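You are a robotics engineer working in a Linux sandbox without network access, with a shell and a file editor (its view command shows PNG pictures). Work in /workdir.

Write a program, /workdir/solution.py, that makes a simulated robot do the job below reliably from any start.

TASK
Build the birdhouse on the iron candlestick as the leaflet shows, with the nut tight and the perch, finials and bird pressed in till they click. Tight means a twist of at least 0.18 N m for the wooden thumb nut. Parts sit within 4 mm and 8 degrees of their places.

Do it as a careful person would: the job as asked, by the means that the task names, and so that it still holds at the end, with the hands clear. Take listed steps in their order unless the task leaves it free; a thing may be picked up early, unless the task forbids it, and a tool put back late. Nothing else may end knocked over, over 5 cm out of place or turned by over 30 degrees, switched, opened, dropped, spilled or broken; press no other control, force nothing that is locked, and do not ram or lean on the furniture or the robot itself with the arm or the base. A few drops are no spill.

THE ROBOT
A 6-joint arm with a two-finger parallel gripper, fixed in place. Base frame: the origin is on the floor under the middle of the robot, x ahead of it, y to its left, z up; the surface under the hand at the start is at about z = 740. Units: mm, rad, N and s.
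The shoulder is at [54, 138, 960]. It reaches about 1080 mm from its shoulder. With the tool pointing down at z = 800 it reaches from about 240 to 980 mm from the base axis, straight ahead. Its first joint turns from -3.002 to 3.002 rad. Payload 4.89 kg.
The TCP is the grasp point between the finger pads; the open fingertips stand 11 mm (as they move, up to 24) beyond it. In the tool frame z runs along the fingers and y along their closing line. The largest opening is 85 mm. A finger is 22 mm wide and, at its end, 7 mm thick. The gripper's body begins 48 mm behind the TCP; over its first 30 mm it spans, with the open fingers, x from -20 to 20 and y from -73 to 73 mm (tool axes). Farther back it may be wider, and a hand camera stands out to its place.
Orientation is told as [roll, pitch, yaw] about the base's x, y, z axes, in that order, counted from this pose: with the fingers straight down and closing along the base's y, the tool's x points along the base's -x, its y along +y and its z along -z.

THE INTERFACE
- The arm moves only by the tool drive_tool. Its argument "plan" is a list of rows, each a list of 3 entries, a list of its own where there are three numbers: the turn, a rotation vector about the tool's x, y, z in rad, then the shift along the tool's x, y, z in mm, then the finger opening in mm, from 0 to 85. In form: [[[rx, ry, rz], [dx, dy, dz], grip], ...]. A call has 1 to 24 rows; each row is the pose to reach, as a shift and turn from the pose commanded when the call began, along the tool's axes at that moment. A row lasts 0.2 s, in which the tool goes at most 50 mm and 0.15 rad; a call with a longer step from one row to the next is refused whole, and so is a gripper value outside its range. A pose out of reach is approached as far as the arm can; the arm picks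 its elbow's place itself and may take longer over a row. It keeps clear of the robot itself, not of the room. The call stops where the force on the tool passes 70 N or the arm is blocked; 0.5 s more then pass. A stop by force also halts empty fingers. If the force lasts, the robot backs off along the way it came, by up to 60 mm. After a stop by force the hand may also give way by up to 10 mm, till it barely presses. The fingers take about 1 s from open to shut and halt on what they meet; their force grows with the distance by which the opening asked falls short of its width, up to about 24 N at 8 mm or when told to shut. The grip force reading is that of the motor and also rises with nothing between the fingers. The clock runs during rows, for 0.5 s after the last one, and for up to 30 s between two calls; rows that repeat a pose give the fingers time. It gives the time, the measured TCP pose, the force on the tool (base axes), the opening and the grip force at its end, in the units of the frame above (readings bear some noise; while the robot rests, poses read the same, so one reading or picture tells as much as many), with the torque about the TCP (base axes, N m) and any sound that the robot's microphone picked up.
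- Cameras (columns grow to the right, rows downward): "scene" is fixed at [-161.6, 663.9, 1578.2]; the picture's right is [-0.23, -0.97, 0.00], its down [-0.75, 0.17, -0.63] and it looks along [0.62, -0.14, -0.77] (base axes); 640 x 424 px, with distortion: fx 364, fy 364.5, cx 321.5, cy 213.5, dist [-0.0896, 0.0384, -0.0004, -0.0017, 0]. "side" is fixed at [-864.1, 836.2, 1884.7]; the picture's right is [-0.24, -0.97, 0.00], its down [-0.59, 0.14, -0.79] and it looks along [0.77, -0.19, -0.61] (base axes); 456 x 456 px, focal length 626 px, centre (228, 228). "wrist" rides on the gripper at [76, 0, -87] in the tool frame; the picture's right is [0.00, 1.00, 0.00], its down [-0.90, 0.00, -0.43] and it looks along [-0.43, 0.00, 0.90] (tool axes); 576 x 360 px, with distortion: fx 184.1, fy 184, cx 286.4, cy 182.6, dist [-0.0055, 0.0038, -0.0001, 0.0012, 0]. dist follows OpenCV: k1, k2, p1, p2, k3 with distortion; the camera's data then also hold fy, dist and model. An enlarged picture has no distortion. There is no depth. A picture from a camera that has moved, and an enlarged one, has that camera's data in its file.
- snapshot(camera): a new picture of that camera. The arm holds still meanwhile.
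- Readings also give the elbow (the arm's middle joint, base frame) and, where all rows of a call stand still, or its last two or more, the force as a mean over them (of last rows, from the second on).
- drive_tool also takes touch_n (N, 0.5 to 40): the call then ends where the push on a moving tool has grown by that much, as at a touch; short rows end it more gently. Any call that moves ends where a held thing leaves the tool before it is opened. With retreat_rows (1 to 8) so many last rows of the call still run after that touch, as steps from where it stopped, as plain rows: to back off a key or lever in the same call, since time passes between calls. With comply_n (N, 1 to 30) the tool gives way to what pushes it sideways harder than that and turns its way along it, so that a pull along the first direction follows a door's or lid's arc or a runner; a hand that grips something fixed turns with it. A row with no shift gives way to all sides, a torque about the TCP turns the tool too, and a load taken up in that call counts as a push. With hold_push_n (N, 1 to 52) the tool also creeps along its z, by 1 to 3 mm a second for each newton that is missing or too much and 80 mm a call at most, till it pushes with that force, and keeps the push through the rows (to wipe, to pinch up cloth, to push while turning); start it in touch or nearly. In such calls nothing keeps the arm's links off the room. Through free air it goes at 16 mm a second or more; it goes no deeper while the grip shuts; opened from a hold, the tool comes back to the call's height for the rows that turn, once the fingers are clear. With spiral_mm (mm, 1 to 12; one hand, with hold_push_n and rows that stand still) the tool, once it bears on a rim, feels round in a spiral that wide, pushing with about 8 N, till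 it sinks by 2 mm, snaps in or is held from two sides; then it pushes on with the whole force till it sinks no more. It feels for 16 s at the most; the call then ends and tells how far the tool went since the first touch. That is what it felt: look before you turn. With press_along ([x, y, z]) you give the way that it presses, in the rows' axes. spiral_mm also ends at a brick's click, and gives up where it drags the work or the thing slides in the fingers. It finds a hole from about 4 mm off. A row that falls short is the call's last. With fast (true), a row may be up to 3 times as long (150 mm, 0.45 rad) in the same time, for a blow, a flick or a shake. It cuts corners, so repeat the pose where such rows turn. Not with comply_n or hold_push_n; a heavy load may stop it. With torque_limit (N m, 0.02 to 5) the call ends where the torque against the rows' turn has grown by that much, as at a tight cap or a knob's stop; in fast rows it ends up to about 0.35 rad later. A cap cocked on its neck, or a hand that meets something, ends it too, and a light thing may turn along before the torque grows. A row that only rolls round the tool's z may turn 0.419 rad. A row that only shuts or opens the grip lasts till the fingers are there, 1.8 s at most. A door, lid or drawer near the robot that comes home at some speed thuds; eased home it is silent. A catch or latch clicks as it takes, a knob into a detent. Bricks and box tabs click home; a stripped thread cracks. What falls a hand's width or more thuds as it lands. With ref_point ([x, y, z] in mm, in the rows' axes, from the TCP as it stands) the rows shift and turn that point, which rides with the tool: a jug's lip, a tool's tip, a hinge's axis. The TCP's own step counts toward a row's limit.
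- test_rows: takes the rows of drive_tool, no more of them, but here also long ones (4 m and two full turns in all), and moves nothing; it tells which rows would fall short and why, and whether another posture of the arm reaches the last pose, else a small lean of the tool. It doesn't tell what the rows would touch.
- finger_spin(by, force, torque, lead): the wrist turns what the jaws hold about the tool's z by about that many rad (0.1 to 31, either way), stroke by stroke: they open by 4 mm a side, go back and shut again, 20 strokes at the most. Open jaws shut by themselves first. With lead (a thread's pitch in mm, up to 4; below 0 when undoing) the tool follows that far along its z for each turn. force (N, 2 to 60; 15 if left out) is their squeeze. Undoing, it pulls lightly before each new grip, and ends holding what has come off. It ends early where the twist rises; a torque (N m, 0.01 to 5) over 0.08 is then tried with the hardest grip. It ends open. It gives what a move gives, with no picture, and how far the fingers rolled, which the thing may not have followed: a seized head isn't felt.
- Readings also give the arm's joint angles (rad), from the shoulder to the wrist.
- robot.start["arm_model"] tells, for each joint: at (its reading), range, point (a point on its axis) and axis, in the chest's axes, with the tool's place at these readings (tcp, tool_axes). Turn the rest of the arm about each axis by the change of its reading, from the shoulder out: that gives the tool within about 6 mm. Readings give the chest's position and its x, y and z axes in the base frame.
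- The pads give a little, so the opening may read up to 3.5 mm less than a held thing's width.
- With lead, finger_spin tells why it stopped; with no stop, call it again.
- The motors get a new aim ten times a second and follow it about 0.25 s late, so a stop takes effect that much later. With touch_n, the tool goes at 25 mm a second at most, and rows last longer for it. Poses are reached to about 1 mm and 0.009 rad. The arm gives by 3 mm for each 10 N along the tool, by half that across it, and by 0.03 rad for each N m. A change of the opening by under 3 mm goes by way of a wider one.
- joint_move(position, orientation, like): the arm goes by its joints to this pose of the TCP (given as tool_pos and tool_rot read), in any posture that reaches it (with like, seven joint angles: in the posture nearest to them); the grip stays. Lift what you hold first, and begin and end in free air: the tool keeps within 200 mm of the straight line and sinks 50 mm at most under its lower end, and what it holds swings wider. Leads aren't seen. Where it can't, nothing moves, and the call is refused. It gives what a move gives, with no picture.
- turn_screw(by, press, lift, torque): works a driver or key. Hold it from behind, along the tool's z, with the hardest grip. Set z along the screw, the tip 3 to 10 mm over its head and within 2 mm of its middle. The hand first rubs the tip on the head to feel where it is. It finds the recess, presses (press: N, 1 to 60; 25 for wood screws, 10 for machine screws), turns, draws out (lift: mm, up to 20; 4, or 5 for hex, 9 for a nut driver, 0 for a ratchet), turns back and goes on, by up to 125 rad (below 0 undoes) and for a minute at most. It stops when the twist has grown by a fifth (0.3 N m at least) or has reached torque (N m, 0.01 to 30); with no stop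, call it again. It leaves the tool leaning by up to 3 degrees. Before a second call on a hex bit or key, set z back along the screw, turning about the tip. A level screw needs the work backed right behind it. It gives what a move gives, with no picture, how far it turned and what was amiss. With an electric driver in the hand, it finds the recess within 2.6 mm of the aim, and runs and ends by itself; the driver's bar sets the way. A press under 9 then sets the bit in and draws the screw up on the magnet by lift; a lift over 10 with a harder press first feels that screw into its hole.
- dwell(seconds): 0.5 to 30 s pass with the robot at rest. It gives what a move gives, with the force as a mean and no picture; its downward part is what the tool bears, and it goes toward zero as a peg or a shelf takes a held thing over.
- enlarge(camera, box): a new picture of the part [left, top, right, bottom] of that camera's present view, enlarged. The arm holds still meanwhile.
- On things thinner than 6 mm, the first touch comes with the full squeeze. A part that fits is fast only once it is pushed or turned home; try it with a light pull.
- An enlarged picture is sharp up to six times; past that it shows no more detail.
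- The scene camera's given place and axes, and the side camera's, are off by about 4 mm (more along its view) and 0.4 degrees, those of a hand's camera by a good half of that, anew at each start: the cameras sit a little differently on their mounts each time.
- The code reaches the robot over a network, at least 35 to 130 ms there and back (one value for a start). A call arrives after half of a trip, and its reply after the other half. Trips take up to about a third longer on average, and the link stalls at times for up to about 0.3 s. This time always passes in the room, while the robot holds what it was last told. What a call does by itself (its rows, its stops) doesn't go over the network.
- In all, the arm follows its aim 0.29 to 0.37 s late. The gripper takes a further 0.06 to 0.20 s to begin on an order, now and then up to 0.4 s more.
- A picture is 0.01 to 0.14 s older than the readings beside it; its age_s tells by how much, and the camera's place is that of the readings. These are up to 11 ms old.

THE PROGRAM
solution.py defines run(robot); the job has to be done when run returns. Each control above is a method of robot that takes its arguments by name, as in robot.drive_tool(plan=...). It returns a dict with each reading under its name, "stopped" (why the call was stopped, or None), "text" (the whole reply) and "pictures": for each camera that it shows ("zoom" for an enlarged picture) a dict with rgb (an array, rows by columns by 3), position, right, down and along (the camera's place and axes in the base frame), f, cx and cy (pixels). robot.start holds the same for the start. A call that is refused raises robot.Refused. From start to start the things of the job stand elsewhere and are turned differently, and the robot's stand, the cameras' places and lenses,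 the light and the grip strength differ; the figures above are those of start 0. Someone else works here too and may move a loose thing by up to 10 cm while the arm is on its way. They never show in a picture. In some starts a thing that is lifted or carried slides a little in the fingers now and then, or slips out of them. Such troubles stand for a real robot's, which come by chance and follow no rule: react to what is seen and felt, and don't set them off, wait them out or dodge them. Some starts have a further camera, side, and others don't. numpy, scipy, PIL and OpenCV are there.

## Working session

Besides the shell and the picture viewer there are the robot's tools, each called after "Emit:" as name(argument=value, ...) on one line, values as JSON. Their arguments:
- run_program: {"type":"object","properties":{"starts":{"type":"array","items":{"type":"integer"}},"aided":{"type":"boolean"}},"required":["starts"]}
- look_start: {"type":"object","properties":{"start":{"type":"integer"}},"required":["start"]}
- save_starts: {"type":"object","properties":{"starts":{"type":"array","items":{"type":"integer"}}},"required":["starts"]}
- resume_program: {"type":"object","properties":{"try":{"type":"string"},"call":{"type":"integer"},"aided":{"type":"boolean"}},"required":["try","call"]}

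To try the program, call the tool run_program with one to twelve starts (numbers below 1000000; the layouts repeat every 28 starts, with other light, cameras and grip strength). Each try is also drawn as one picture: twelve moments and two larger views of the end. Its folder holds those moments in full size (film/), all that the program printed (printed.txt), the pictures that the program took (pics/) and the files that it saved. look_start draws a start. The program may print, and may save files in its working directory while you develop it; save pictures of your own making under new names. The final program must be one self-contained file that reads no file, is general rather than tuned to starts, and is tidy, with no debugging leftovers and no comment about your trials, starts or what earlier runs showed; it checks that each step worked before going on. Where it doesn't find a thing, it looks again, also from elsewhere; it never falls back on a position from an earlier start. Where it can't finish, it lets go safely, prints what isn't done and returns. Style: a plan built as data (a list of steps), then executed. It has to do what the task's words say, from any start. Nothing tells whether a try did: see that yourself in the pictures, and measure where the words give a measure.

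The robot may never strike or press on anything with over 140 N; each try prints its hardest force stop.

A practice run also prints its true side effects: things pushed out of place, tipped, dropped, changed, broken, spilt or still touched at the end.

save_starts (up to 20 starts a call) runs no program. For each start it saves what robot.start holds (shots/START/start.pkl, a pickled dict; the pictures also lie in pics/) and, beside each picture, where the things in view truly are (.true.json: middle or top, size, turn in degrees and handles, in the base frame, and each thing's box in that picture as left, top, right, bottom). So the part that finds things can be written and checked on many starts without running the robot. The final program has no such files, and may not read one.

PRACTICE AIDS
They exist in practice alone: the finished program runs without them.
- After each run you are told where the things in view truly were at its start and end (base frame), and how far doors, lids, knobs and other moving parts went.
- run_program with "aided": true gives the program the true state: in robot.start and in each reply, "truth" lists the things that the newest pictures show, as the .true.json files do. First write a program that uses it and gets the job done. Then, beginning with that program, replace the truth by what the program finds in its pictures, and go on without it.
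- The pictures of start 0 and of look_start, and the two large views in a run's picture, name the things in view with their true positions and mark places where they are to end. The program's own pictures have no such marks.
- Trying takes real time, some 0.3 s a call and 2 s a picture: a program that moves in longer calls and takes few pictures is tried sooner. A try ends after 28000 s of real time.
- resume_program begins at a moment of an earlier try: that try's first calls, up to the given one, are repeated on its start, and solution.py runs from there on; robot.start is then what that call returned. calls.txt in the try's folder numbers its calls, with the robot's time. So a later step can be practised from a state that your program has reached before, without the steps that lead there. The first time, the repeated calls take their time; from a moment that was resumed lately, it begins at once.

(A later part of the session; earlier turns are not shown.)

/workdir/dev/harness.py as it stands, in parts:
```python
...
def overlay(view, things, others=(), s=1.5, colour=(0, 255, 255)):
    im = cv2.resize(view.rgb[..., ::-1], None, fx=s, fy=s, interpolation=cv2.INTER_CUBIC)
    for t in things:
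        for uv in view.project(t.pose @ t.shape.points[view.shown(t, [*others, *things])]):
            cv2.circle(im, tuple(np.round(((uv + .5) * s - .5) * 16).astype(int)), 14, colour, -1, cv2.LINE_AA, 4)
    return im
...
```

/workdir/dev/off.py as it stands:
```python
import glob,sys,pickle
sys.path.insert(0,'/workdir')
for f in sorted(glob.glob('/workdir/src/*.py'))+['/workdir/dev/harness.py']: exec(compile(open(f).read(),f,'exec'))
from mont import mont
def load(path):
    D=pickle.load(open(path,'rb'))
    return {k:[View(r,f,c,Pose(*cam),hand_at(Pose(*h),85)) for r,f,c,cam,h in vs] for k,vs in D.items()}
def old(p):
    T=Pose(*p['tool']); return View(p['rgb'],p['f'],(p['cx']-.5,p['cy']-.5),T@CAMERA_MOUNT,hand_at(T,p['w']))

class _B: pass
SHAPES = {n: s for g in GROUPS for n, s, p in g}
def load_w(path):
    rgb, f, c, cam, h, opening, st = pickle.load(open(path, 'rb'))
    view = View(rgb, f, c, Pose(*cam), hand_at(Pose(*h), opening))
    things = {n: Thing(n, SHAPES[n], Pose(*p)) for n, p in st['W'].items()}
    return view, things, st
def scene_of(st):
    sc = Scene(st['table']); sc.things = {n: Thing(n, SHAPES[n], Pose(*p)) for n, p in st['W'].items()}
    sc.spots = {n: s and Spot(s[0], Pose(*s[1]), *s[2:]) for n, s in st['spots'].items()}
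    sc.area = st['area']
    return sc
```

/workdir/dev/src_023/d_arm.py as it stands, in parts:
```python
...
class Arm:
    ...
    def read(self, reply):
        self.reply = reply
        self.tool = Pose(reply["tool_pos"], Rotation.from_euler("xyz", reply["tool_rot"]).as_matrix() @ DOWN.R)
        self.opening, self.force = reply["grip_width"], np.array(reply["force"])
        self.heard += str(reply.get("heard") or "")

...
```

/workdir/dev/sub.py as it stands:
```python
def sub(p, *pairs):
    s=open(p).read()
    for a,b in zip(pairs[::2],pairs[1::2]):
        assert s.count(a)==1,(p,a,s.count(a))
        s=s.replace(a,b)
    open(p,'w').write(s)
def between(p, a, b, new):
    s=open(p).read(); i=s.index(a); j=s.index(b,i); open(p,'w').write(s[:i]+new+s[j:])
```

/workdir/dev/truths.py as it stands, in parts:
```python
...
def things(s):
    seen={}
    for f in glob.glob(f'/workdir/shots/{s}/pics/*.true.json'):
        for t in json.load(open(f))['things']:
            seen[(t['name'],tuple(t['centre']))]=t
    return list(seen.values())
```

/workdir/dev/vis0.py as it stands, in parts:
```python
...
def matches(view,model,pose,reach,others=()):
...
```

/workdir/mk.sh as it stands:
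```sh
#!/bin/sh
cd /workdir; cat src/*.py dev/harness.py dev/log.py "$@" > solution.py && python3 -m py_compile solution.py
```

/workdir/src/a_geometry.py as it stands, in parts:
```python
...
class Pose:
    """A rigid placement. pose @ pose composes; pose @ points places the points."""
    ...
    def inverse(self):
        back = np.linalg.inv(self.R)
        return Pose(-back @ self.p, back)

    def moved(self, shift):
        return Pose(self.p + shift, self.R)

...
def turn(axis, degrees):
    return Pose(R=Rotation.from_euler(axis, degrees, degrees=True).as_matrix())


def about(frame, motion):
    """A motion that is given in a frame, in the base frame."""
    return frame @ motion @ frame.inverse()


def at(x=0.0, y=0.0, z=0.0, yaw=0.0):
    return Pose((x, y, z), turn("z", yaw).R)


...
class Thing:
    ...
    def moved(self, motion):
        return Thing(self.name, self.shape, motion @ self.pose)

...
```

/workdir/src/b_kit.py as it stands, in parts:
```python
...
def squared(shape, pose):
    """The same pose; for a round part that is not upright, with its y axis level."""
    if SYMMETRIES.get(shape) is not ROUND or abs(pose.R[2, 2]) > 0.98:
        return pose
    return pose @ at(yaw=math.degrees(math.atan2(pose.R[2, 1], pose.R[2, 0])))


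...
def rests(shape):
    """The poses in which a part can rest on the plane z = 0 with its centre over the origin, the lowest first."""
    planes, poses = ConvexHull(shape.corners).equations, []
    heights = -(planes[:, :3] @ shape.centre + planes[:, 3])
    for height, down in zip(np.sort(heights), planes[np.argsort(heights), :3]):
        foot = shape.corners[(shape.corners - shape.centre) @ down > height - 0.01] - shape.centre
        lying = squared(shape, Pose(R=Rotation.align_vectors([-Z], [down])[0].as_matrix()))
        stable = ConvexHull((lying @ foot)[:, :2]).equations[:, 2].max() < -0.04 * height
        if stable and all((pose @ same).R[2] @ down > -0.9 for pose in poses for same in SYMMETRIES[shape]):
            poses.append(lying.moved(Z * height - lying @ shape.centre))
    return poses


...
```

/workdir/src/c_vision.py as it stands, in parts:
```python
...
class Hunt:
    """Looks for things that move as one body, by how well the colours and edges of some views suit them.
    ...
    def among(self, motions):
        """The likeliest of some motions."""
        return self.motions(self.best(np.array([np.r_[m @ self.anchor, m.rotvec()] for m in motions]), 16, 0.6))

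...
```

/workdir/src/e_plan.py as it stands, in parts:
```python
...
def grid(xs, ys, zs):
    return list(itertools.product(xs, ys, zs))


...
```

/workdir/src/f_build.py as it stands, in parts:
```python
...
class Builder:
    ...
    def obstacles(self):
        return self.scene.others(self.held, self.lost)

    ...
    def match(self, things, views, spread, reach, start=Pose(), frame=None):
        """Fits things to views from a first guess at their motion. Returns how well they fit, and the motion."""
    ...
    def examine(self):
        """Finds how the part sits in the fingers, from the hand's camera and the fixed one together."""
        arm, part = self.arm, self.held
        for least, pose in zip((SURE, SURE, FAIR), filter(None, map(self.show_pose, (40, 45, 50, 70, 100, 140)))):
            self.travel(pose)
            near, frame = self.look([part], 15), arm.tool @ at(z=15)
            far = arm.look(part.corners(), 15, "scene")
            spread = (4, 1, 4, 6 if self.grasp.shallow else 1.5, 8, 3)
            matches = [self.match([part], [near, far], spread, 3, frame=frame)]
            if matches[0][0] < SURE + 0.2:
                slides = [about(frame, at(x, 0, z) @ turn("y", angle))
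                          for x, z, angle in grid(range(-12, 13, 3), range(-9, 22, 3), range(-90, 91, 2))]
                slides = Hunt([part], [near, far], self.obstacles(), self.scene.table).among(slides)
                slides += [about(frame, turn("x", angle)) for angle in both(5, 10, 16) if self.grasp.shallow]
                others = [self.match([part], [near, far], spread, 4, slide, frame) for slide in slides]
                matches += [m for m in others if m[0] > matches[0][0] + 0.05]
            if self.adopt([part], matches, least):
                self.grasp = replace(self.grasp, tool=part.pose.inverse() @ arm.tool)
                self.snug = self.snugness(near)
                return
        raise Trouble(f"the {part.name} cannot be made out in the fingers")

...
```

```bash
cd /workdir && cat > /tmp/ed.py <<'EOF'
exec(open('dev/sub.py').read())
K='src/b_kit.py'
sub(K,'''        lying = squared(shape, Pose(R=Rotation.align_vectors([-Z], [down])[0].as_matrix()))
''','''        lying = Pose(R=Rotation.align_vectors([-Z], [down])[0].as_matrix())
''','-0.04 * height','-0.06 * height','''            poses.append(lying.moved''','''            lying = squared(shape, lying)
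            poses.append(lying.moved''')
EOF
python3 /tmp/ed.py; timeout 100 python3 -u dev/p1.py 5; ls runs/023_start3/s0*.pkl runs/023_start8/s0*.pkl | tr '\n' ' '; grep -n "examine" runs/023_start3/log.txt runs/023_start8/log.txt | cut -c1-170; cat dev/q19.py
```

```text
front gable 356 302 [(0.0, 1.0, 0.0), (-0.0, -1.0, 0.0), (-1.0, 0.0, 0.0), (1.0, 0.0, 0.0), (-0.7, 0.0, -0.7), (0.7, 0.0, -0.7), (0.0, 0.0, 1.0)]
back gable 356 302 [(0.0, 1.0, 0.0), (-0.0, -1.0, 0.0), (-1.0, 0.0, 0.0), (1.0, 0.0, 0.0), (-0.7, 0.0, -0.7), (0.7, 0.0, -0.7), (0.0, 0.0, 1.0)]
wall 1 210 210 [(-0.0, -1.0, 0.0), (-1.0, 0.0, 0.0), (0.0, 0.0, 1.0)]
floor 32 32 [(0.0, 0.0, 1.0), (-0.0, -0.1, -1.0), (-1.0, 0.0, 0.0), (1.0, 0.0, 0.0), (0.0, 1.0, 0.0), (-0.0, -1.0, 0.0)]
roof 44 44 [(0.8, 0.0, -0.6), (-0.0, 0.0, -1.0), (0.0, 0.0, 1.0), (-0.0, -1.0, 0.0)]
picket 1 170 170 [(-0.0, -1.0, 0.0), (-1.0, 0.0, 0.0), (0.0, 0.0, 1.0)]
perch 40 38 [(1.0, -0.0, 0.0), (0.0, 0.0, 1.0)]
finial 1 42 42 [(0.0, 0.0, 1.0)]
bird 110 110 [(0.0, -1.0, -0.2), (0.0, 1.0, -0.2)]
nut 30 30 [(0.0, 0.0, 1.0), (-0.0, 0.0, -1.0), (1.0, -0.0, -0.0)]
5 t6 back gable: 3.8 off45 lean0 w12 play0 | picket 4: 3.0 off25 lean0 w6 play0
runs/023_start3/s0010.pkl runs/023_start3/s0042.pkl runs/023_start3/s0070.pkl runs/023_start3/s0075.pkl runs/023_start3/s0080.pkl runs/023_start3/s0109.pkl runs/023_start3/s0114.pkl runs/023_start3/s0119.pkl runs/023_start8/s0010.pkl runs/023_start8/s0043.pkl runs/023_start8/s0083.pkl runs/023_start8/s0119.pkl runs/023_start8/s0132.pkl runs/023_start8/s0172.pkl runs/023_start8/s0213.pkl runs/023_start8/s0246.pkl runs/023_start8/s0267.pkl runs/023_start8/s0272.pkl runs/023_start8/s0277.pkl runs/023_start8/s0282.pkl runs/023_start8/s0287.pkl runs/023_start8/s0292.pkl runs/023_start3/log.txt:33:  v4 examine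 floor ok 0.65 0.65 0.40 0.39 0.25 | -0.3 -0.0 0.2 / 0.1 -0.0 0.3
runs/023_start3/log.txt:60:  v7 examine floor FAIL 0.40 0.40 0.28 0.28 0.26 | 0.0 0.0 0.0 / 0.0 0.0 0.0
runs/023_start3/log.txt:63:  v9 examine floor FAIL 0.42 0.38 0.32 0.26 0.26 | 0.0 0.0 0.0 / 0.0 0.0 0.0
runs/023_start3/log.txt:66:  v11 examine floor ok 0.40 0.40 0.34 0.27 0.26 | 0.1 0.8 -1.5 / 0.6 -0.1 -0.2
runs/023_start3/log.txt:94:  v14 examine floor FAIL 0.39 0.39 0.35 0.33 0.24 | 0.0 0.0 0.0 / 0.0 0.0 0.0
runs/023_start3/log.txt:97:  v16 examine floor FAIL 0.38 0.38 0.37 0.32 0.26 | 0.0 0.0 0.0 / 0.0 0.0 0.0
runs/023_start3/log.txt:100:  v18 examine floor ok 0.39 0.39 0.35 0.34 0.27 | 0.7 -0.3 1.4 / 0.8 0.1 -0.5
runs/023_start8/log.txt:34:  v4 examine floor ok 0.81 | -0.3 0.1 -0.5 / -0.0 -0.0 0.2
runs/023_start8/log.txt:73:  v10 examine nut ok 0.88 | 0.1 0.3 -0.4 / 0.3 0.2 0.0
runs/023_start8/log.txt:106:  v17 examine back gable ok 0.82 | -0.7 0.9 0.2 / 0.8 -0.1 0.1
runs/023_start8/log.txt:116:  v20 examine back gable ok 0.77 | -0.1 0.0 -4.1 / 0.0 0.2 -0.1
runs/023_start8/log.txt:153:  v27 examine back gable ok 0.88 | 0.3 1.4 0.7 / 0.9 -0.1 0.0
runs/023_start8/log.txt:192:  v34 examine front gable ok 0.91 | -0.8 0.6 0.7 / 0.4 0.1 0.2
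runs/023_start8/log.txt:223:  v41 examine wall 2 ok 0.82 | 0.3 0.4 1.8 / 0.1 -0.4 0.8
runs/023_start8/log.txt:242:  v45 examine wall 2 FAIL 0.21 0.32 0.23 0.23 0.23 | 0.0 0.0 0.0 / 0.0 0.0 0.0
runs/023_start8/log.txt:245:  v47 examine wall 2 FAIL 0.12 0.31 0.27 0.26 0.24 | 0.0 0.0 0.0 / 0.0 0.0 0.0
runs/023_start8/log.txt:248:  v49 examine wall 2 FAIL 0.18 0.28 0.28 0.26 0.25 | 0.0 0.0 0.0 / 0.0 0.0 0.0
runs/023_start8/log.txt:249:  !! examine Trouble the wall 2 cannot be made out in the fingers
runs/023_start8/log.txt:252:  v51 examine wall 2 FAIL 0.14 0.29 0.22 0.20 0.19 | 0.0 0.0 0.0 / 0.0 0.0 0.0
runs/023_start8/log.txt:255:  v53 examine wall 2 FAIL 0.10 0.25 0.22 0.22 0.19 | 0.0 0.0 0.0 / 0.0 0.0 0.0
runs/023_start8/log.txt:258:  v55 examine wall 2 FAIL 0.11 0.25 0.22 0.22 0.21 | 0.0 0.0 0.0 / 0.0 0.0 0.0
runs/023_start8/log.txt:259:  !! examine Trouble the wall 2 cannot be made out in the fingers
exec(open('dev/off.py').read())
run=sys.argv[1]
view,_,st=load_w(sorted(glob.glob(f'runs/{run}/w*.pkl'))[0]); S=seeds(int(run.split('start')[1]))
rows=[]
for name in sys.argv[2:]:
    b=Builder.__new__(Builder); b.scene=Scene(740.); b.held=b.lost=None; b.bearing=st['bearing']
    gi=[g[0][0] for g in GROUPS].index(name)
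    b.scene.things={n:S[n] for g in GROUPS[:gi] for n,_,_ in g if n in S}
    g=[Thing(n,s,at(z=740)@p) for n,s,p in GROUPS[gi]]
    true=S[name].pose@g[0].pose.inverse()
    print(name,S[name].pose)
    for r in (2,3,5,8,12):
        sc,m=b.match(g,[view],ROUGHLY_ON_TABLE,r,true); print('  true reach',r,'%.2f'%sc,m@g[0].pose, 'col %.2f'%view.coloured([t.moved(m) for t in g],b.scene.others()))
    h=Hunt(g,[view],b.scene.others(),740)
    def tr(m): return np.r_[m@h.anchor,m.rotvec()][None]
    print(' rate',h.rate(tr(m),False),h.rate(tr(m),True))
    for m in h.on_table((b.table_point(800),520)):
        sc,m2=b.match(g,[view],ROUGHLY_ON_TABLE,5,m); print('  ',m@g[0].pose,'%.2f'%sc,h.rate(tr(m),False),h.rate(tr(m),True), 'space %.1f'%b.scene.space(g,m2,1))
cv2.imwrite('pics/m.jpg',overlay(view,list(S.values()),s=1)[::-1,::-1])
```

```bash
cd /workdir && sed -i 's/@ down > height - 0.01\]/@ down > height - 0.5]/' src/b_kit.py && timeout 100 python3 -u dev/p1.py | tail -4; cat > dev/q22.py <<'EOF'
exec(open('dev/off.py').read())
# re-run examine's matching on stored pictures: run, scene-picture call
def builder(st):
    b=Builder.__new__(Builder); b.scene=scene_of(st); b.lost=None; b.held=b.scene.things[st['held']]; return b
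ims=[]
for arg in sys.argv[1:]:
    run,call=arg.split(':'); t0=_time.time()
    far,_,st=load_w(f'runs/{run}/s{int(call):04d}.pkl'); near,_,_=load_w(f'runs/{run}/w{int(call):04d}.pkl')if _os.path.exists(f'runs/{run}/w{int(call):04d}.pkl') else load_w(f'runs/{run}/w{int(call)-1:04d}.pkl')
    b=builder(st); part=b.held; frame=near.hand.pose@at(z=15); spread=(4,1,4,1.5,8,3)
    first=b.match([part],[near,far],spread,3,frame=frame)
    slides=[about(frame,at(x,0,z)@turn('y',a)) for x,z,a in grid(range(-12,13,3),range(-9,22,3),range(-90,91,2))]
    slides=Hunt([part],[near,far],b.obstacles(),b.scene.table).among(slides)
    others=sorted([b.match([part],[near,far],spread,4,s,frame) for s in slides],key=lambda m:-m[0])
    print(arg,part.name,'first %.2f'%first[0],'t%.0f'%(_time.time()-t0),[('%.2f'%s,frame.inverse()@m@frame) for s,m in others[:2]])
    p=part.moved(others[0][1]); ims+=[cv2.resize(overlay(v,[p],s=1),(480,300)) for v in (near,far)]
cv2.imwrite('pics/m.jpg',np.vstack([np.hstack(ims[i:i+2]) for i in range(0,len(ims),2)]))
EOF
timeout 300 python3 -u dev/q22.py 023_start3:70 023_start8:267 023_start8:282
```

```text
perch 40 38 [(1.0, -0.0, 0.0), (0.1, -0.0, -1.0), (0.0, 0.0, 1.0)]
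finial 1 42 42 [(1.0, -0.0, 0.0), (0.0, 0.0, 1.0)]
bird 110 110 [(0.0, -1.0, -0.2), (0.0, 1.0, -0.2), (-0.1, -1.0, 0.2), (-0.1, 1.0, 0.2)]
nut 30 30 [(0.0, 0.0, 1.0), (-0.0, 0.0, -1.0), (1.0, -0.0, -0.0)]
023_start3:70 floor first 0.40 t3 [('0.79', <[ 0.45  0.11 -0.26] [ 0.09 -5.77  0.13]>), ('0.38', <[ 3.86 -0.04 -4.2 ] [ -0.16 -13.19   0.17]>)]
023_start8:267 wall 2 first 0.21 t2 [('0.56', <[-9.39 -0.11 -1.12] [ 0.4  58.03  0.32]>), ('0.53', <[-7.14 -0.77 -4.4 ] [ 1.29 58.5   1.65]>)]
023_start8:282 wall 2 first 0.14 t2 [('0.77', <[-6.84 -0.77 -4.56] [ 1.47 58.22  1.8 ]>), ('0.77', <[-6.84 -0.77 -4.55] [ 1.52 58.22  1.84]>)]
```

View /workdir/pics/m.jpg

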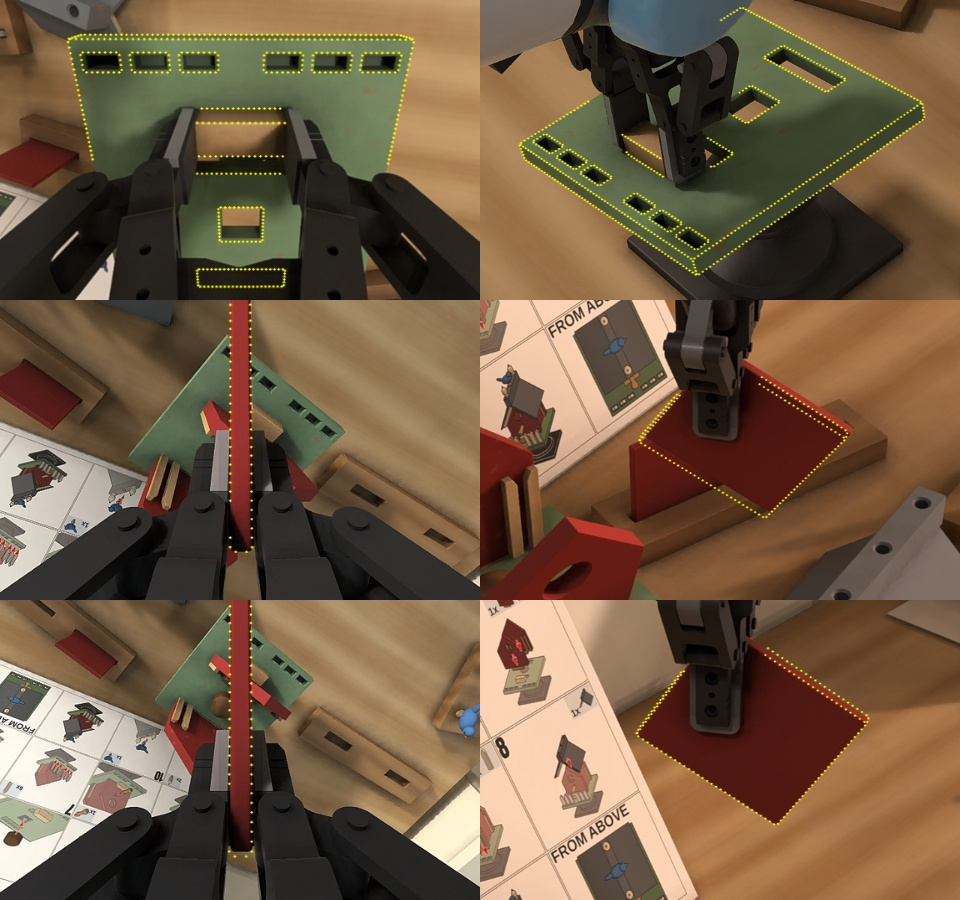

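```bash
cd /workdir && cat > /tmp/ed.py <<'EOF'
exec(open('dev/sub.py').read())
B='src/f_build.py'
sub(B,'''                matches += [m for m in others if m[0] > matches[0][0] + 0.05]
''','''                best = max(others, key=lambda m: m[0])[1]
                others += [self.match([part], [near, far], spread, reach, best, frame) for reach in (5, 9, 14)]
                matches += [m for m in others if m[0] > matches[0][0] + 0.05]
''')
EOF
python3 /tmp/ed.py; ./mk.sh; rm -rf dev/src_024; cp -r src dev/src_024; du -sh runs; df -h /workdir | tail -1
```

```text
2.7G	runs
/dev/vda        252G  4.2G   77G   6% /
```

Emit:
run_program(starts=[0,2,3,4,7,8,9,10])

```text
start 0: the program ran to its end; ended at 1360 s after 700 calls; force stops 0; side effects: house roof is still touched; picture: runs/024_start0/film.png
truly, at the start (base frame, mm): iron candlestick middle [453.0, 491.0, 787.0], turned -29.0 degrees; birdhouse floor middle [267.0, 565.0, 753.0], turned -39.0 degrees; plain back gable middle [273.0, 825.0, 815.0], turned -49.0 degrees; front gable middle [367.0, 716.0, 816.0], turned -49.0 degrees; side wall middle [606.0, 518.0, 784.0], turned -41.0 degrees; side wall middle [688.0, 448.0, 784.0], turned -41.0 degrees; birdhouse roof middle [501.0, 308.0, 786.0], turned -132.0 degrees; fence picket middle [688.0, 313.0, 773.0], turned -42.0 degrees; fence picket middle [722.0, 350.0, 773.0], turned -42.0 degrees; fence picket middle [756.0, 387.0, 773.0], turned -42.0 degrees; fence picket middle [724.0, 281.0, 773.0], turned -42.0 degrees; fence picket middle [757.0, 317.0, 773.0], turned -42.0 degrees; fence picket middle [791.0, 354.0, 773.0], turned -42.0 degrees; wooden thumb nut middle [498.0, 632.0, 749.0], turned -141.0 degrees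; pine perch middle [103.0, 710.0, 777.0], turned -72.0 degrees; ridge finial middle [179.0, 735.0, 774.0], turned -72.0 degrees
truly, at the end (base frame, mm): iron candlestick middle [453.0, 491.0, 787.0], turned -29.0 degrees; birdhouse floor middle [442.0, 471.0, 828.0], turned -29.0 degrees; plain back gable middle [472.0, 526.0, 882.0], turned 151.0 degrees; front gable middle [434.0, 457.0, 882.0], turned -28.0 degrees; side wall middle [489.0, 473.0, 865.0], turned 61.0 degrees; side wall middle [418.0, 511.0, 865.0], turned 61.0 degrees; birdhouse roof middle [502.0, 307.0, 798.0], turned -132.0 degrees; fence picket middle [425.0, 400.0, 844.0], turned -28.0 degrees; fence picket middle [444.0, 389.0, 844.0], turned -29.0 degrees; fence picket middle [352.0, 439.0, 844.0], turned -29.0 degrees; fence picket middle [391.0, 418.0, 844.0], turned 151.0 degrees; fence picket middle [371.0, 428.0, 844.0], turned 151.0 degrees; fence picket middle [463.0, 378.0, 844.0], turned 151.0 degrees; wooden thumb nut middle [453.0, 491.0, 836.0], turned -173.0 degrees; pine perch middle [423.0, 436.0, 867.0], turned 153.0 degrees; ridge finial middle [179.0, 735.0, 774.0], turned -72.0 degrees
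#364 travel Trouble the picket 5 slipped out
#406 found picket 5 at [633. 380. 766.] up [ 0. -0.  1.] in None
#486 travel Trouble the picket 4 slipped out
#513 found picket 4 at [695. 610. 746.] up [ 0.95 -0.31  0.03] in None
#518 pick Trouble the picket 4 has been moved
#554 drag picket 4 [-120.    0.]
#564 choose_move Trouble the hand cannot get at the picket 4
#591 found picket 4 at [771. 519. 744.] up [ 0.98  0.18 -0.02] in None
#591 drag picket 4 [ -3. -20.]
#596 drag Trouble the picket 4 has been moved
#596 drag picket 4 [-150.   55.]
#605 choose_move Trouble the hand cannot get at the picket 4
#634 found picket 4 at [768. 374. 765.] up [-1.  0. -0.] in None
#700 travel Trouble there is no clear way for the hand
#700 travel Trouble there is no clear way for the hand
#700 travel Trouble there is no clear way for the hand
#700 travel Trouble there is no clear way for the hand
#700 travel Trouble there is no clear way for the hand
#700 travel Trouble there is no clear way for the hand
#700 travel Trouble there is no clear way for the hand
#700 travel Trouble there is no clear way for the hand
#700 travel Trouble there is no clear way for the hand
#700 travel Trouble there is no clear way for the hand
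#700 travel Trouble there is no clear way for the hand
#700 travel Trouble there is no clear way for the hand
#700 travel Trouble there is no clear way for the hand
#700 travel Trouble there is no clear way for the hand
#700 travel Trouble there is no clear way for the hand
#700 travel Trouble there is no clear way for the hand
#700 travel Trouble there is no clear way for the hand
#700 travel Trouble there is no clear way for the hand
#700 travel Trouble there is no clear way for the hand
#700 travel Trouble there is no clear way for the hand
Stopped: there is no clear way for the hand.
#700 travel Trouble there is no clear way for the hand
The hand is not clear: there is no clear way for the hand.
Not done: the roof, a finial, a finial, the bird.
calls 700 real 1971

start 2: the program ran to its end; ended at 1236 s after 697 calls; force stops 0; side effects: none; picture: runs/024_start2/film.png
truly, at the start (base frame, mm): iron candlestick middle [633.0, 570.0, 787.0], turned -56.0 degrees; birdhouse floor middle [389.0, 611.0, 753.0], turned 31.0 degrees; plain back gable middle [420.0, 837.0, 815.0], turned -42.0 degrees; front gable middle [527.0, 741.0, 816.0], turned -42.0 degrees; side wall middle [770.0, 459.0, 784.0], turned -44.0 degrees; side wall middle [847.0, 383.0, 784.0], turned -44.0 degrees; birdhouse roof middle [610.0, 321.0, 786.0], turned 144.0 degrees; fence picket middle [686.0, 163.0, 773.0], turned -23.0 degrees; fence picket middle [706.0, 209.0, 773.0], turned -23.0 degrees; fence picket middle [726.0, 255.0, 773.0], turned -23.0 degrees; fence picket middle [730.0, 144.0, 773.0], turned -23.0 degrees; fence picket middle [750.0, 190.0, 773.0], turned -23.0 degrees; fence picket middle [770.0, 236.0, 773.0], turned -23.0 degrees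; wooden thumb nut middle [481.0, 486.0, 749.0], turned -117.0 degrees; pine perch middle [237.0, 738.0, 777.0], turned -31.0 degrees; ridge finial middle [278.0, 807.0, 774.0], turned -31.0 degrees
truly, at the end (base frame, mm): iron candlestick middle [633.0, 569.0, 787.0], turned -55.0 degrees; birdhouse floor middle [614.0, 557.0, 828.0], turned -56.0 degrees; plain back gable middle [666.0, 592.0, 882.0], turned 124.0 degrees; front gable middle [600.0, 547.0, 882.0], turned -56.0 degrees; side wall middle [656.0, 537.0, 865.0], turned 35.0 degrees; side wall middle [611.0, 603.0, 865.0], turned 34.0 degrees; birdhouse roof middle [633.0, 570.0, 929.0], turned 124.0 degrees; fence picket middle [566.0, 501.0, 844.0], turned -56.0 degrees; fence picket middle [544.0, 533.0, 844.0], turned 124.0 degrees; fence picket middle [532.0, 551.0, 844.0], turned 123.0 degrees; fence picket middle [578.0, 483.0, 844.0], turned -56.0 degrees; fence picket middle [590.0, 465.0, 844.0], turned -54.0 degrees; fence picket middle [520.0, 569.0, 844.0], turned 124.0 degrees; wooden thumb nut middle [633.0, 569.0, 836.0], turned -100.0 degrees; pine perch middle [581.0, 534.0, 867.0], turned -56.0 degrees; ridge finial middle [592.0, 542.0, 986.0], turned -25.0 degrees
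The birdhouse is built.
calls 697 real 1857

start 3: the program ran to its end; ended at 1297 s after 756 calls; force stops 0; side effects: none; picture: runs/024_start3/film.png
truly, at the start (base frame, mm): iron candlestick middle [470.0, 623.0, 787.0], turned -134.0 degrees; birdhouse floor middle [241.0, 640.0, 753.0], turned -53.0 degrees; plain back gable middle [366.0, 923.0, 815.0], turned -20.0 degrees; front gable middle [501.0, 874.0, 816.0], turned -20.0 degrees; side wall middle [652.0, 560.0, 784.0], turned -54.0 degrees; side wall middle [715.0, 472.0, 784.0], turned -54.0 degrees; birdhouse roof middle [522.0, 390.0, 786.0], turned -154.0 degrees; fence picket middle [585.0, 260.0, 773.0], turned -40.0 degrees; fence picket middle [617.0, 298.0, 773.0], turned -40.0 degrees; fence picket middle [649.0, 337.0, 773.0], turned -40.0 degrees; fence picket middle [622.0, 229.0, 773.0], turned -40.0 degrees; fence picket middle [654.0, 268.0, 773.0], turned -40.0 degrees; fence picket middle [686.0, 306.0, 773.0], turned -40.0 degrees; wooden thumb nut middle [354.0, 421.0, 749.0], turned -8.0 degrees; pine perch middle [166.0, 844.0, 777.0], turned -38.0 degrees; ridge finial middle [214.0, 907.0, 774.0], turned -38.0 degrees
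truly, at the end (base frame, mm): iron candlestick middle [468.0, 623.0, 787.0], turned -135.0 degrees; birdhouse floor middle [452.0, 608.0, 828.0], turned -46.0 degrees; plain back gable middle [497.0, 651.0, 882.0], turned 134.0 degrees; front gable middle [440.0, 596.0, 882.0], turned -46.0 degrees; side wall middle [441.0, 652.0, 865.0], turned 44.0 degrees; side wall middle [497.0, 595.0, 865.0], turned 44.0 degrees; birdhouse roof middle [470.0, 625.0, 929.0], turned 134.0 degrees; fence picket middle [415.0, 544.0, 844.0], turned 134.0 degrees; fence picket middle [430.0, 528.0, 844.0], turned 135.0 degrees; fence picket middle [445.0, 513.0, 844.0], turned -46.0 degrees; fence picket middle [388.0, 572.0, 844.0], turned -46.0 degrees; fence picket middle [373.0, 587.0, 844.0], turned 133.0 degrees; fence picket middle [357.0, 602.0, 844.0], turned 134.0 degrees; wooden thumb nut middle [468.0, 623.0, 836.0], turned -2.0 degrees; pine perch middle [424.0, 580.0, 867.0], turned -46.0 degrees; ridge finial middle [434.0, 590.0, 986.0], turned -16.0 degrees
#378 travel Trouble the picket 5 slipped out
#404 found picket 5 at [624. 292. 775.] up [ 0.44 -0.01  0.9 ] in picket rack
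The birdhouse is built.
calls 756 real 1948

start 4: the program ran to its end; ended at 1115 s after 632 calls; force stops 0; side effects: none; picture: runs/024_start4/film.png
truly, at the start (base frame, mm): iron candlestick middle [543.0, 617.0, 787.0], turned -58.0 degrees; birdhouse floor middle [281.0, 634.0, 753.0], turned 135.0 degrees; plain back gable middle [279.0, 884.0, 815.0], turned -41.0 degrees; front gable middle [388.0, 791.0, 816.0], turned -41.0 degrees; side wall middle [685.0, 521.0, 784.0], turned -36.0 degrees; side wall middle [772.0, 457.0, 784.0], turned -36.0 degrees; birdhouse roof middle [594.0, 391.0, 786.0], turned -9.0 degrees; fence picket middle [670.0, 281.0, 773.0], turned -47.0 degrees; fence picket middle [707.0, 315.0, 773.0], turned -47.0 degrees; fence picket middle [743.0, 349.0, 773.0], turned -47.0 degrees; fence picket middle [702.0, 246.0, 773.0], turned -47.0 degrees; fence picket middle [739.0, 280.0, 773.0], turned -47.0 degrees; fence picket middle [776.0, 314.0, 773.0], turned -47.0 degrees; wooden thumb nut middle [462.0, 308.0, 749.0], turned 6.0 degrees; pine perch middle [95.0, 768.0, 777.0], turned -65.0 degrees; ridge finial middle [168.0, 803.0, 774.0], turned -65.0 degrees
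truly, at the end (base frame, mm): iron candlestick middle [543.0, 617.0, 787.0], turned -58.0 degrees; birdhouse floor middle [524.0, 605.0, 828.0], turned -58.0 degrees; plain back gable middle [577.0, 637.0, 882.0], turned 122.0 degrees; front gable middle [509.0, 596.0, 883.0], turned -58.0 degrees; side wall middle [565.0, 583.0, 865.0], turned 32.0 degrees; side wall middle [523.0, 651.0, 865.0], turned 32.0 degrees; birdhouse roof middle [543.0, 616.0, 929.0], turned -58.0 degrees; fence picket middle [473.0, 551.0, 844.0], turned -58.0 degrees; fence picket middle [485.0, 532.0, 844.0], turned -58.0 degrees; fence picket middle [496.0, 514.0, 844.0], turned 122.0 degrees; fence picket middle [453.0, 584.0, 844.0], turned 122.0 degrees; fence picket middle [442.0, 603.0, 844.0], turned 122.0 degrees; fence picket middle [430.0, 621.0, 844.0], turned -58.0 degrees; wooden thumb nut middle [543.0, 617.0, 836.0], turned 19.0 degrees; pine perch middle [490.0, 584.0, 867.0], turned -58.0 degrees; ridge finial middle [501.0, 590.0, 987.0], turned -118.0 degrees
The birdhouse is built.
calls 632 real 1668

start 7: the program ran to its end; ended at 1460 s after 691 calls; force stops 0; side effects: none; picture: runs/024_start7/film.png
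truly, at the start (base frame, mm): iron candlestick middle [433.0, 551.0, 787.0], turned 19.0 degrees; birdhouse floor middle [366.0, 749.0, 753.0], turned -137.0 degrees; plain back gable middle [365.0, 983.0, 815.0], turned -36.0 degrees; front gable middle [482.0, 898.0, 816.0], turned -36.0 degrees; side wall middle [708.0, 622.0, 784.0], turned -45.0 degrees; side wall middle [784.0, 545.0, 784.0], turned -45.0 degrees; birdhouse roof middle [627.0, 495.0, 786.0], turned -128.0 degrees; fence picket middle [672.0, 344.0, 773.0], turned -36.0 degrees; fence picket middle [702.0, 384.0, 773.0], turned -36.0 degrees; fence picket middle [731.0, 424.0, 773.0], turned -36.0 degrees; fence picket middle [711.0, 315.0, 773.0], turned -36.0 degrees; fence picket middle [740.0, 356.0, 773.0], turned -36.0 degrees; fence picket middle [770.0, 396.0, 773.0], turned -36.0 degrees; wooden thumb nut middle [166.0, 748.0, 749.0], turned -42.0 degrees; pine perch middle [206.0, 839.0, 777.0], turned -32.0 degrees; ridge finial middle [247.0, 907.0, 774.0], turned -32.0 degrees
truly, at the end (base frame, mm): iron candlestick middle [433.0, 551.0, 787.0], turned 19.0 degrees; birdhouse floor middle [422.0, 765.0, 753.0], turned -136.0 degrees; plain back gable middle [365.0, 983.0, 815.0], turned -36.0 degrees; front gable middle [482.0, 898.0, 816.0], turned -36.0 degrees; side wall middle [708.0, 622.0, 784.0], turned -45.0 degrees; side wall middle [784.0, 545.0, 784.0], turned -45.0 degrees; birdhouse roof middle [627.0, 495.0, 786.0], turned -128.0 degrees; fence picket middle [672.0, 344.0, 773.0], turned -36.0 degrees; fence picket middle [702.0, 384.0, 773.0], turned -36.0 degrees; fence picket middle [731.0, 424.0, 773.0], turned -36.0 degrees; fence picket middle [711.0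, 315.0, 773.0], turned -36.0 degrees; fence picket middle [740.0, 356.0, 773.0], turned -36.0 degrees; fence picket middle [770.0, 396.0, 773.0], turned -36.0 degrees; wooden thumb nut middle [166.0, 748.0, 749.0], turned -42.0 degrees; pine perch middle [206.0, 839.0, 777.0], turned -32.0 degrees; ridge finial middle [247.0, 907.0, 774.0], turned -32.0 degrees
#38 pick Trouble the floor slipped out
#65 found floor at [365. 749. 739.] up [ 0.  0. -1.] in None
#69 pick Trouble the floor has been moved
#77 pick Trouble the floor could not be grasped
#105 found floor at [422. 765. 738.] up [-0. -0. -1.] in None
#114 pick Trouble the floor could not be grasped
#143 found floor at [422. 765. 738.] up [ 0. -0. -1.] in None
#151 pick Trouble the floor could not be grasped
#177 found floor at [422. 765. 739.] up [ 0.  0. -1.] in None
#186 pick Trouble the floor could not be grasped
#215 found floor at [422. 765. 738.] up [ 0. -0. -1.] in None
#223 pick Trouble the floor could not be grasped
#249 found floor at [422. 765. 738.] up [ 0. -0. -1.] in None
#258 pick Trouble the floor could not be grasped
#285 found floor at [422. 765. 738.] up [ 0. -0. -1.] in None
#293 pick Trouble the floor could not be grasped
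#321 found floor at [422. 765. 738.] up [ 0.  0. -1.] in None
#330 pick Trouble the floor could not be grasped
#357 found floor at [423. 765. 738.] up [ 0. -0. -1.] in None
#365 pick Trouble the floor could not be grasped
#391 found floor at [422. 765. 739.] up [ 0. -0. -1.] in None
#400 pick Trouble the floor could not be grasped
#429 found floor at [422. 765. 738.] up [ 0. -0. -1.] in None
#437 pick Trouble the floor could not be grasped
#464 found floor at [422. 765. 738.] up [-0. -0. -1.] in None
#473 pick Trouble the floor could not be grasped
#501 found floor at [422. 765. 739.] up [ 0.  0. -1.] in None
#509 pick Trouble the floor could not be grasped
#536 found floor at [422. 765. 738.] up [-0. -0. -1.] in None
#545 pick Trouble the floor could not be grasped
#573 found floor at [422. 765. 738.] up [ 0. -0. -1.] in None
#581 pick Trouble the floor could not be grasped
#607 found floor at [422. 765. 738.] up [ 0.  0. -1.] in None
#616 pick Trouble the floor could not be grasped
#645 found floor at [422. 765. 738.] up [ 0. -0. -1.] in None
#653 pick Trouble the floor could not be grasped
#681 found floor at [422. 765. 738.] up [-0. -0. -1.] in None
#690 pick Trouble the floor could not be grasped
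Stopped: the floor could not be grasped.
Not done: the floor on the candlestick, the nut, the back gable, the front gable, a side wall, a side wall, the perch, a picket, a picket, a picket, a picket, a picket, a picket, the roof, a finial, a finial, the bird.
calls 691 real 1803

start 8: the program ran to its end; ended at 1338 s after 782 calls; force stops 0; side effects: none; picture: runs/024_start8/film.png
truly, at the start (base frame, mm): iron candlestick middle [619.0, 684.0, 787.0], turned 127.0 degrees; birdhouse floor middle [354.0, 674.0, 753.0], turned 139.0 degrees; plain back gable middle [366.0, 950.0, 815.0], turned -49.0 degrees; front gable middle [460.0, 840.0, 816.0], turned -49.0 degrees; side wall middle [788.0, 574.0, 784.0], turned -58.0 degrees; side wall middle [845.0, 482.0, 784.0], turned -58.0 degrees; birdhouse roof middle [653.0, 458.0, 786.0], turned -125.0 degrees; fence picket middle [709.0, 292.0, 773.0], turned -36.0 degrees; fence picket middle [738.0, 332.0, 773.0], turned -36.0 degrees; fence picket middle [767.0, 373.0, 773.0], turned -36.0 degrees; fence picket middle [747.0, 264.0, 773.0], turned -36.0 degrees; fence picket middle [777.0, 304.0, 773.0], turned -36.0 degrees; fence picket middle [806.0, 345.0, 773.0], turned -36.0 degrees; wooden thumb nut middle [540.0, 387.0, 749.0], turned -119.0 degrees; pine perch middle [174.0, 791.0, 777.0], turned -29.0 degrees; ridge finial middle [213.0, 861.0, 774.0], turned -29.0 degrees
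truly, at the end (base frame, mm): iron candlestick middle [618.0, 683.0, 787.0], turned 127.0 degrees; birdhouse floor middle [600.0, 670.0, 828.0], turned -53.0 degrees; plain back gable middle [650.0, 708.0, 882.0], turned 127.0 degrees; front gable middle [587.0, 660.0, 882.0], turned -53.0 degrees; side wall middle [595.0, 716.0, 865.0], turned -143.0 degrees; side wall middle [643.0, 652.0, 865.0], turned 37.0 degrees; birdhouse roof middle [617.0, 683.0, 929.0], turned -53.0 degrees; fence picket middle [555.0, 612.0, 844.0], turned -53.0 degrees; fence picket middle [568.0, 594.0, 844.0], turned -53.0 degrees; fence picket middle [581.0, 577.0, 844.0], turned -53.0 degrees; fence picket middle [532.0, 643.0, 844.0], turned 127.0 degrees; fence picket middle [519.0, 660.0, 844.0], turned 127.0 degrees; fence picket middle [505.0, 678.0, 844.0], turned 127.0 degrees; wooden thumb nut middle [618.0, 683.0, 836.0], turned -97.0 degrees; pine perch middle [568.0, 646.0, 867.0], turned -53.0 degrees; ridge finial middle [577.0, 653.0, 986.0], turned -83.0 degrees
#269 found wall 1 at [842. 478. 783.] up [-0.04 -0.04  1.  ] in wall rack
The birdhouse is built.
calls 782 real 1935

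start 9: the program ran to its end; ended at 1920 s after 999 calls; force stops 0; side effects: none; picture: runs/024_start9/film.png
truly, at the start (base frame, mm): iron candlestick middle [528.0, 719.0, 787.0], turned 84.0 degrees; birdhouse floor middle [258.0, 674.0, 753.0], turned -56.0 degrees; plain back gable middle [326.0, 993.0, 815.0], turned -46.0 degrees; front gable middle [427.0, 890.0, 816.0], turned -46.0 degrees; side wall middle [660.0, 610.0, 784.0], turned -29.0 degrees; side wall middle [754.0, 557.0, 784.0], turned -29.0 degrees; birdhouse roof middle [571.0, 424.0, 786.0], turned -10.0 degrees; fence picket middle [682.0, 301.0, 773.0], turned -37.0 degrees; fence picket middle [712.0, 340.0, 773.0], turned -37.0 degrees; fence picket middle [742.0, 380.0, 773.0], turned -37.0 degrees; fence picket middle [720.0, 272.0, 773.0], turned -37.0 degrees; fence picket middle [750.0, 311.0, 773.0], turned -37.0 degrees; fence picket middle [780.0, 351.0, 773.0], turned -37.0 degrees; wooden thumb nut middle [416.0, 491.0, 749.0], turned 129.0 degrees; pine perch middle [148.0, 830.0, 777.0], turned -42.0 degrees; ridge finial middle [202.0, 889.0, 774.0], turned -42.0 degrees
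truly, at the end (base frame, mm): iron candlestick middle [528.0, 719.0, 787.0], turned 84.0 degrees; birdhouse floor middle [526.0, 697.0, 828.0], turned -6.0 degrees; plain back gable middle [532.0, 759.0, 882.0], turned 174.0 degrees; front gable middle [524.0, 680.0, 882.0], turned -6.0 degrees; side wall middle [568.0, 716.0, 865.0], turned -96.0 degrees; side wall middle [489.0, 724.0, 865.0], turned 84.0 degrees; birdhouse roof middle [528.0, 718.0, 929.0], turned -6.0 degrees; fence picket middle [538.0, 624.0, 844.0], turned -6.0 degrees; fence picket middle [560.0, 621.0, 844.0], turned -6.0 degrees; fence picket middle [582.0, 619.0, 844.0], turned -7.0 degrees; fence picket middle [501.0, 627.0, 844.0], turned -5.0 degrees; fence picket middle [478.0, 629.0, 844.0], turned 174.0 degrees; fence picket middle [457.0, 632.0, 844.0], turned -6.0 degrees; wooden thumb nut middle [528.0, 719.0, 836.0], turned 102.0 degrees; pine perch middle [522.0, 657.0, 867.0], turned 174.0 degrees; ridge finial middle [523.0, 668.0, 986.0], turned -65.0 degrees
#91 drag gable rack [-30. -29.]
#267 found wall 2 at [489. 721. 865.] up [-0.   -0.01  1.  ] in floor
#369 found picket 6 at [539. 624. 844.] up [0.02 0.   1.  ] in floor
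#387 travel Trouble the picket 3 slipped out
#413 found picket 3 at [779. 260. 743.] up [-0.  1.  0.] in None
#475 found picket 3 at [501. 627. 844.] up [0.02 0.   1.  ] in floor
#736 travel Trouble the bird slipped out
#787 found bird at [ 360. 1040.  750.] up [ 0.15 -0.97  0.21] in None
#787 drag bird [ 31. -26.]
#795 choose_move Trouble the hand cannot get at the bird
#821 found bird at [ 356. 1037.  752.] up [ 0.05 -0.98 -0.19] in None
#821 drag bird [ 30. -52.]
#829 choose_move Trouble the hand cannot get at the bird
#857 found bird at [ 356. 1037.  752.] up [ 0.05 -0.98 -0.19] in None
#857 drag bird [ 30. -52.]
#865 choose_move Trouble the hand cannot get at the bird
#892 found bird at [ 356. 1038.  752.] up [ 0.05 -0.98 -0.19] in None
#892 drag bird [ 30. -52.]
#900 choose_move Trouble the hand cannot get at the bird
#928 found bird at [ 355. 1041.  752.] up [-0.11 -0.98  0.14] in None
#928 drag bird [ 30. -52.]
#936 choose_move Trouble the hand cannot get at the bird
#963 found bird at [ 361. 1033.  754.] up [ 0.19 -0.9  -0.38] in None
#963 drag bird [ 40. -69.]
#971 choose_move Trouble the hand cannot get at the bird
#998 found bird at [ 360. 1047.  751.] up [ 0.01 -0.99  0.17] in None
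Stopped: the hand cannot get at the bird.
Not done: the bird.
calls 999 real 2674

start 10: the program ran to its end; ended at 1247 s after 713 calls; force stops 0; side effects: none; picture: runs/024_start10/film.png
truly, at the start (base frame, mm): iron candlestick middle [606.0, 618.0, 787.0], turned -76.0 degrees; birdhouse floor middle [344.0, 593.0, 753.0], turned -63.0 degrees; plain back gable middle [389.0, 893.0, 815.0], turned -26.0 degrees; front gable middle [518.0, 831.0, 816.0], turned -26.0 degrees; side wall middle [762.0, 556.0, 784.0], turned -46.0 degrees; side wall middle [836.0, 478.0, 784.0], turned -46.0 degrees; birdhouse roof middle [542.0, 334.0, 786.0], turned -45.0 degrees; fence picket middle [626.0, 208.0, 773.0], turned -42.0 degrees; fence picket middle [660.0, 245.0, 773.0], turned -42.0 degrees; fence picket middle [694.0, 282.0, 773.0], turned -42.0 degrees; fence picket middle [662.0, 175.0, 773.0], turned -42.0 degrees; fence picket middle [695.0, 212.0, 773.0], turned -42.0 degrees; fence picket middle [729.0, 249.0, 773.0], turned -42.0 degrees; wooden thumb nut middle [531.0, 482.0, 749.0], turned 120.0 degrees; pine perch middle [181.0, 709.0, 777.0], turned -40.0 degrees; ridge finial middle [232.0, 771.0, 774.0], turned -40.0 degrees
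truly, at the end (base frame, mm): iron candlestick middle [606.0, 618.0, 787.0], turned -77.0 degrees; birdhouse floor middle [584.0, 613.0, 828.0], turned -76.0 degrees; plain back gable middle [645.0, 627.0, 882.0], turned 104.0 degrees; front gable middle [568.0, 609.0, 882.0], turned -76.0 degrees; side wall middle [616.0, 579.0, 865.0], turned 14.0 degrees; side wall middle [597.0, 657.0, 865.0], turned 14.0 degrees; birdhouse roof middle [607.0, 618.0, 929.0], turned -76.0 degrees; fence picket middle [519.0, 578.0, 844.0], turned -76.0 degrees; fence picket middle [524.0, 557.0, 844.0], turned -76.0 degrees; fence picket middle [529.0, 535.0, 844.0], turned 103.0 degrees; fence picket middle [510.0, 615.0, 844.0], turned 103.0 degrees; fence picket middle [505.0, 636.0, 844.0], turned 104.0 degrees; fence picket middle [500.0, 657.0, 844.0], turned 104.0 degrees; wooden thumb nut middle [606.0, 618.0, 836.0], turned 93.0 degrees; pine perch middle [545.0, 603.0, 867.0], turned -76.0 degrees; ridge finial middle [558.0, 607.0, 986.0], turned -107.0 degrees
#92 drag gable rack [-18. -38.]
#261 found wall 2 at [600. 657. 868.] up [-1. -0.  0.] in None
#261 drag wall 2 [-50.  87.]
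#270 choose_move Trouble the hand cannot get at the wall 2
#297 found wall 2 at [595. 656. 865.] up [ 0.   -0.01  1.  ] in floor
The birdhouse is built.
calls 713 real 1823
```

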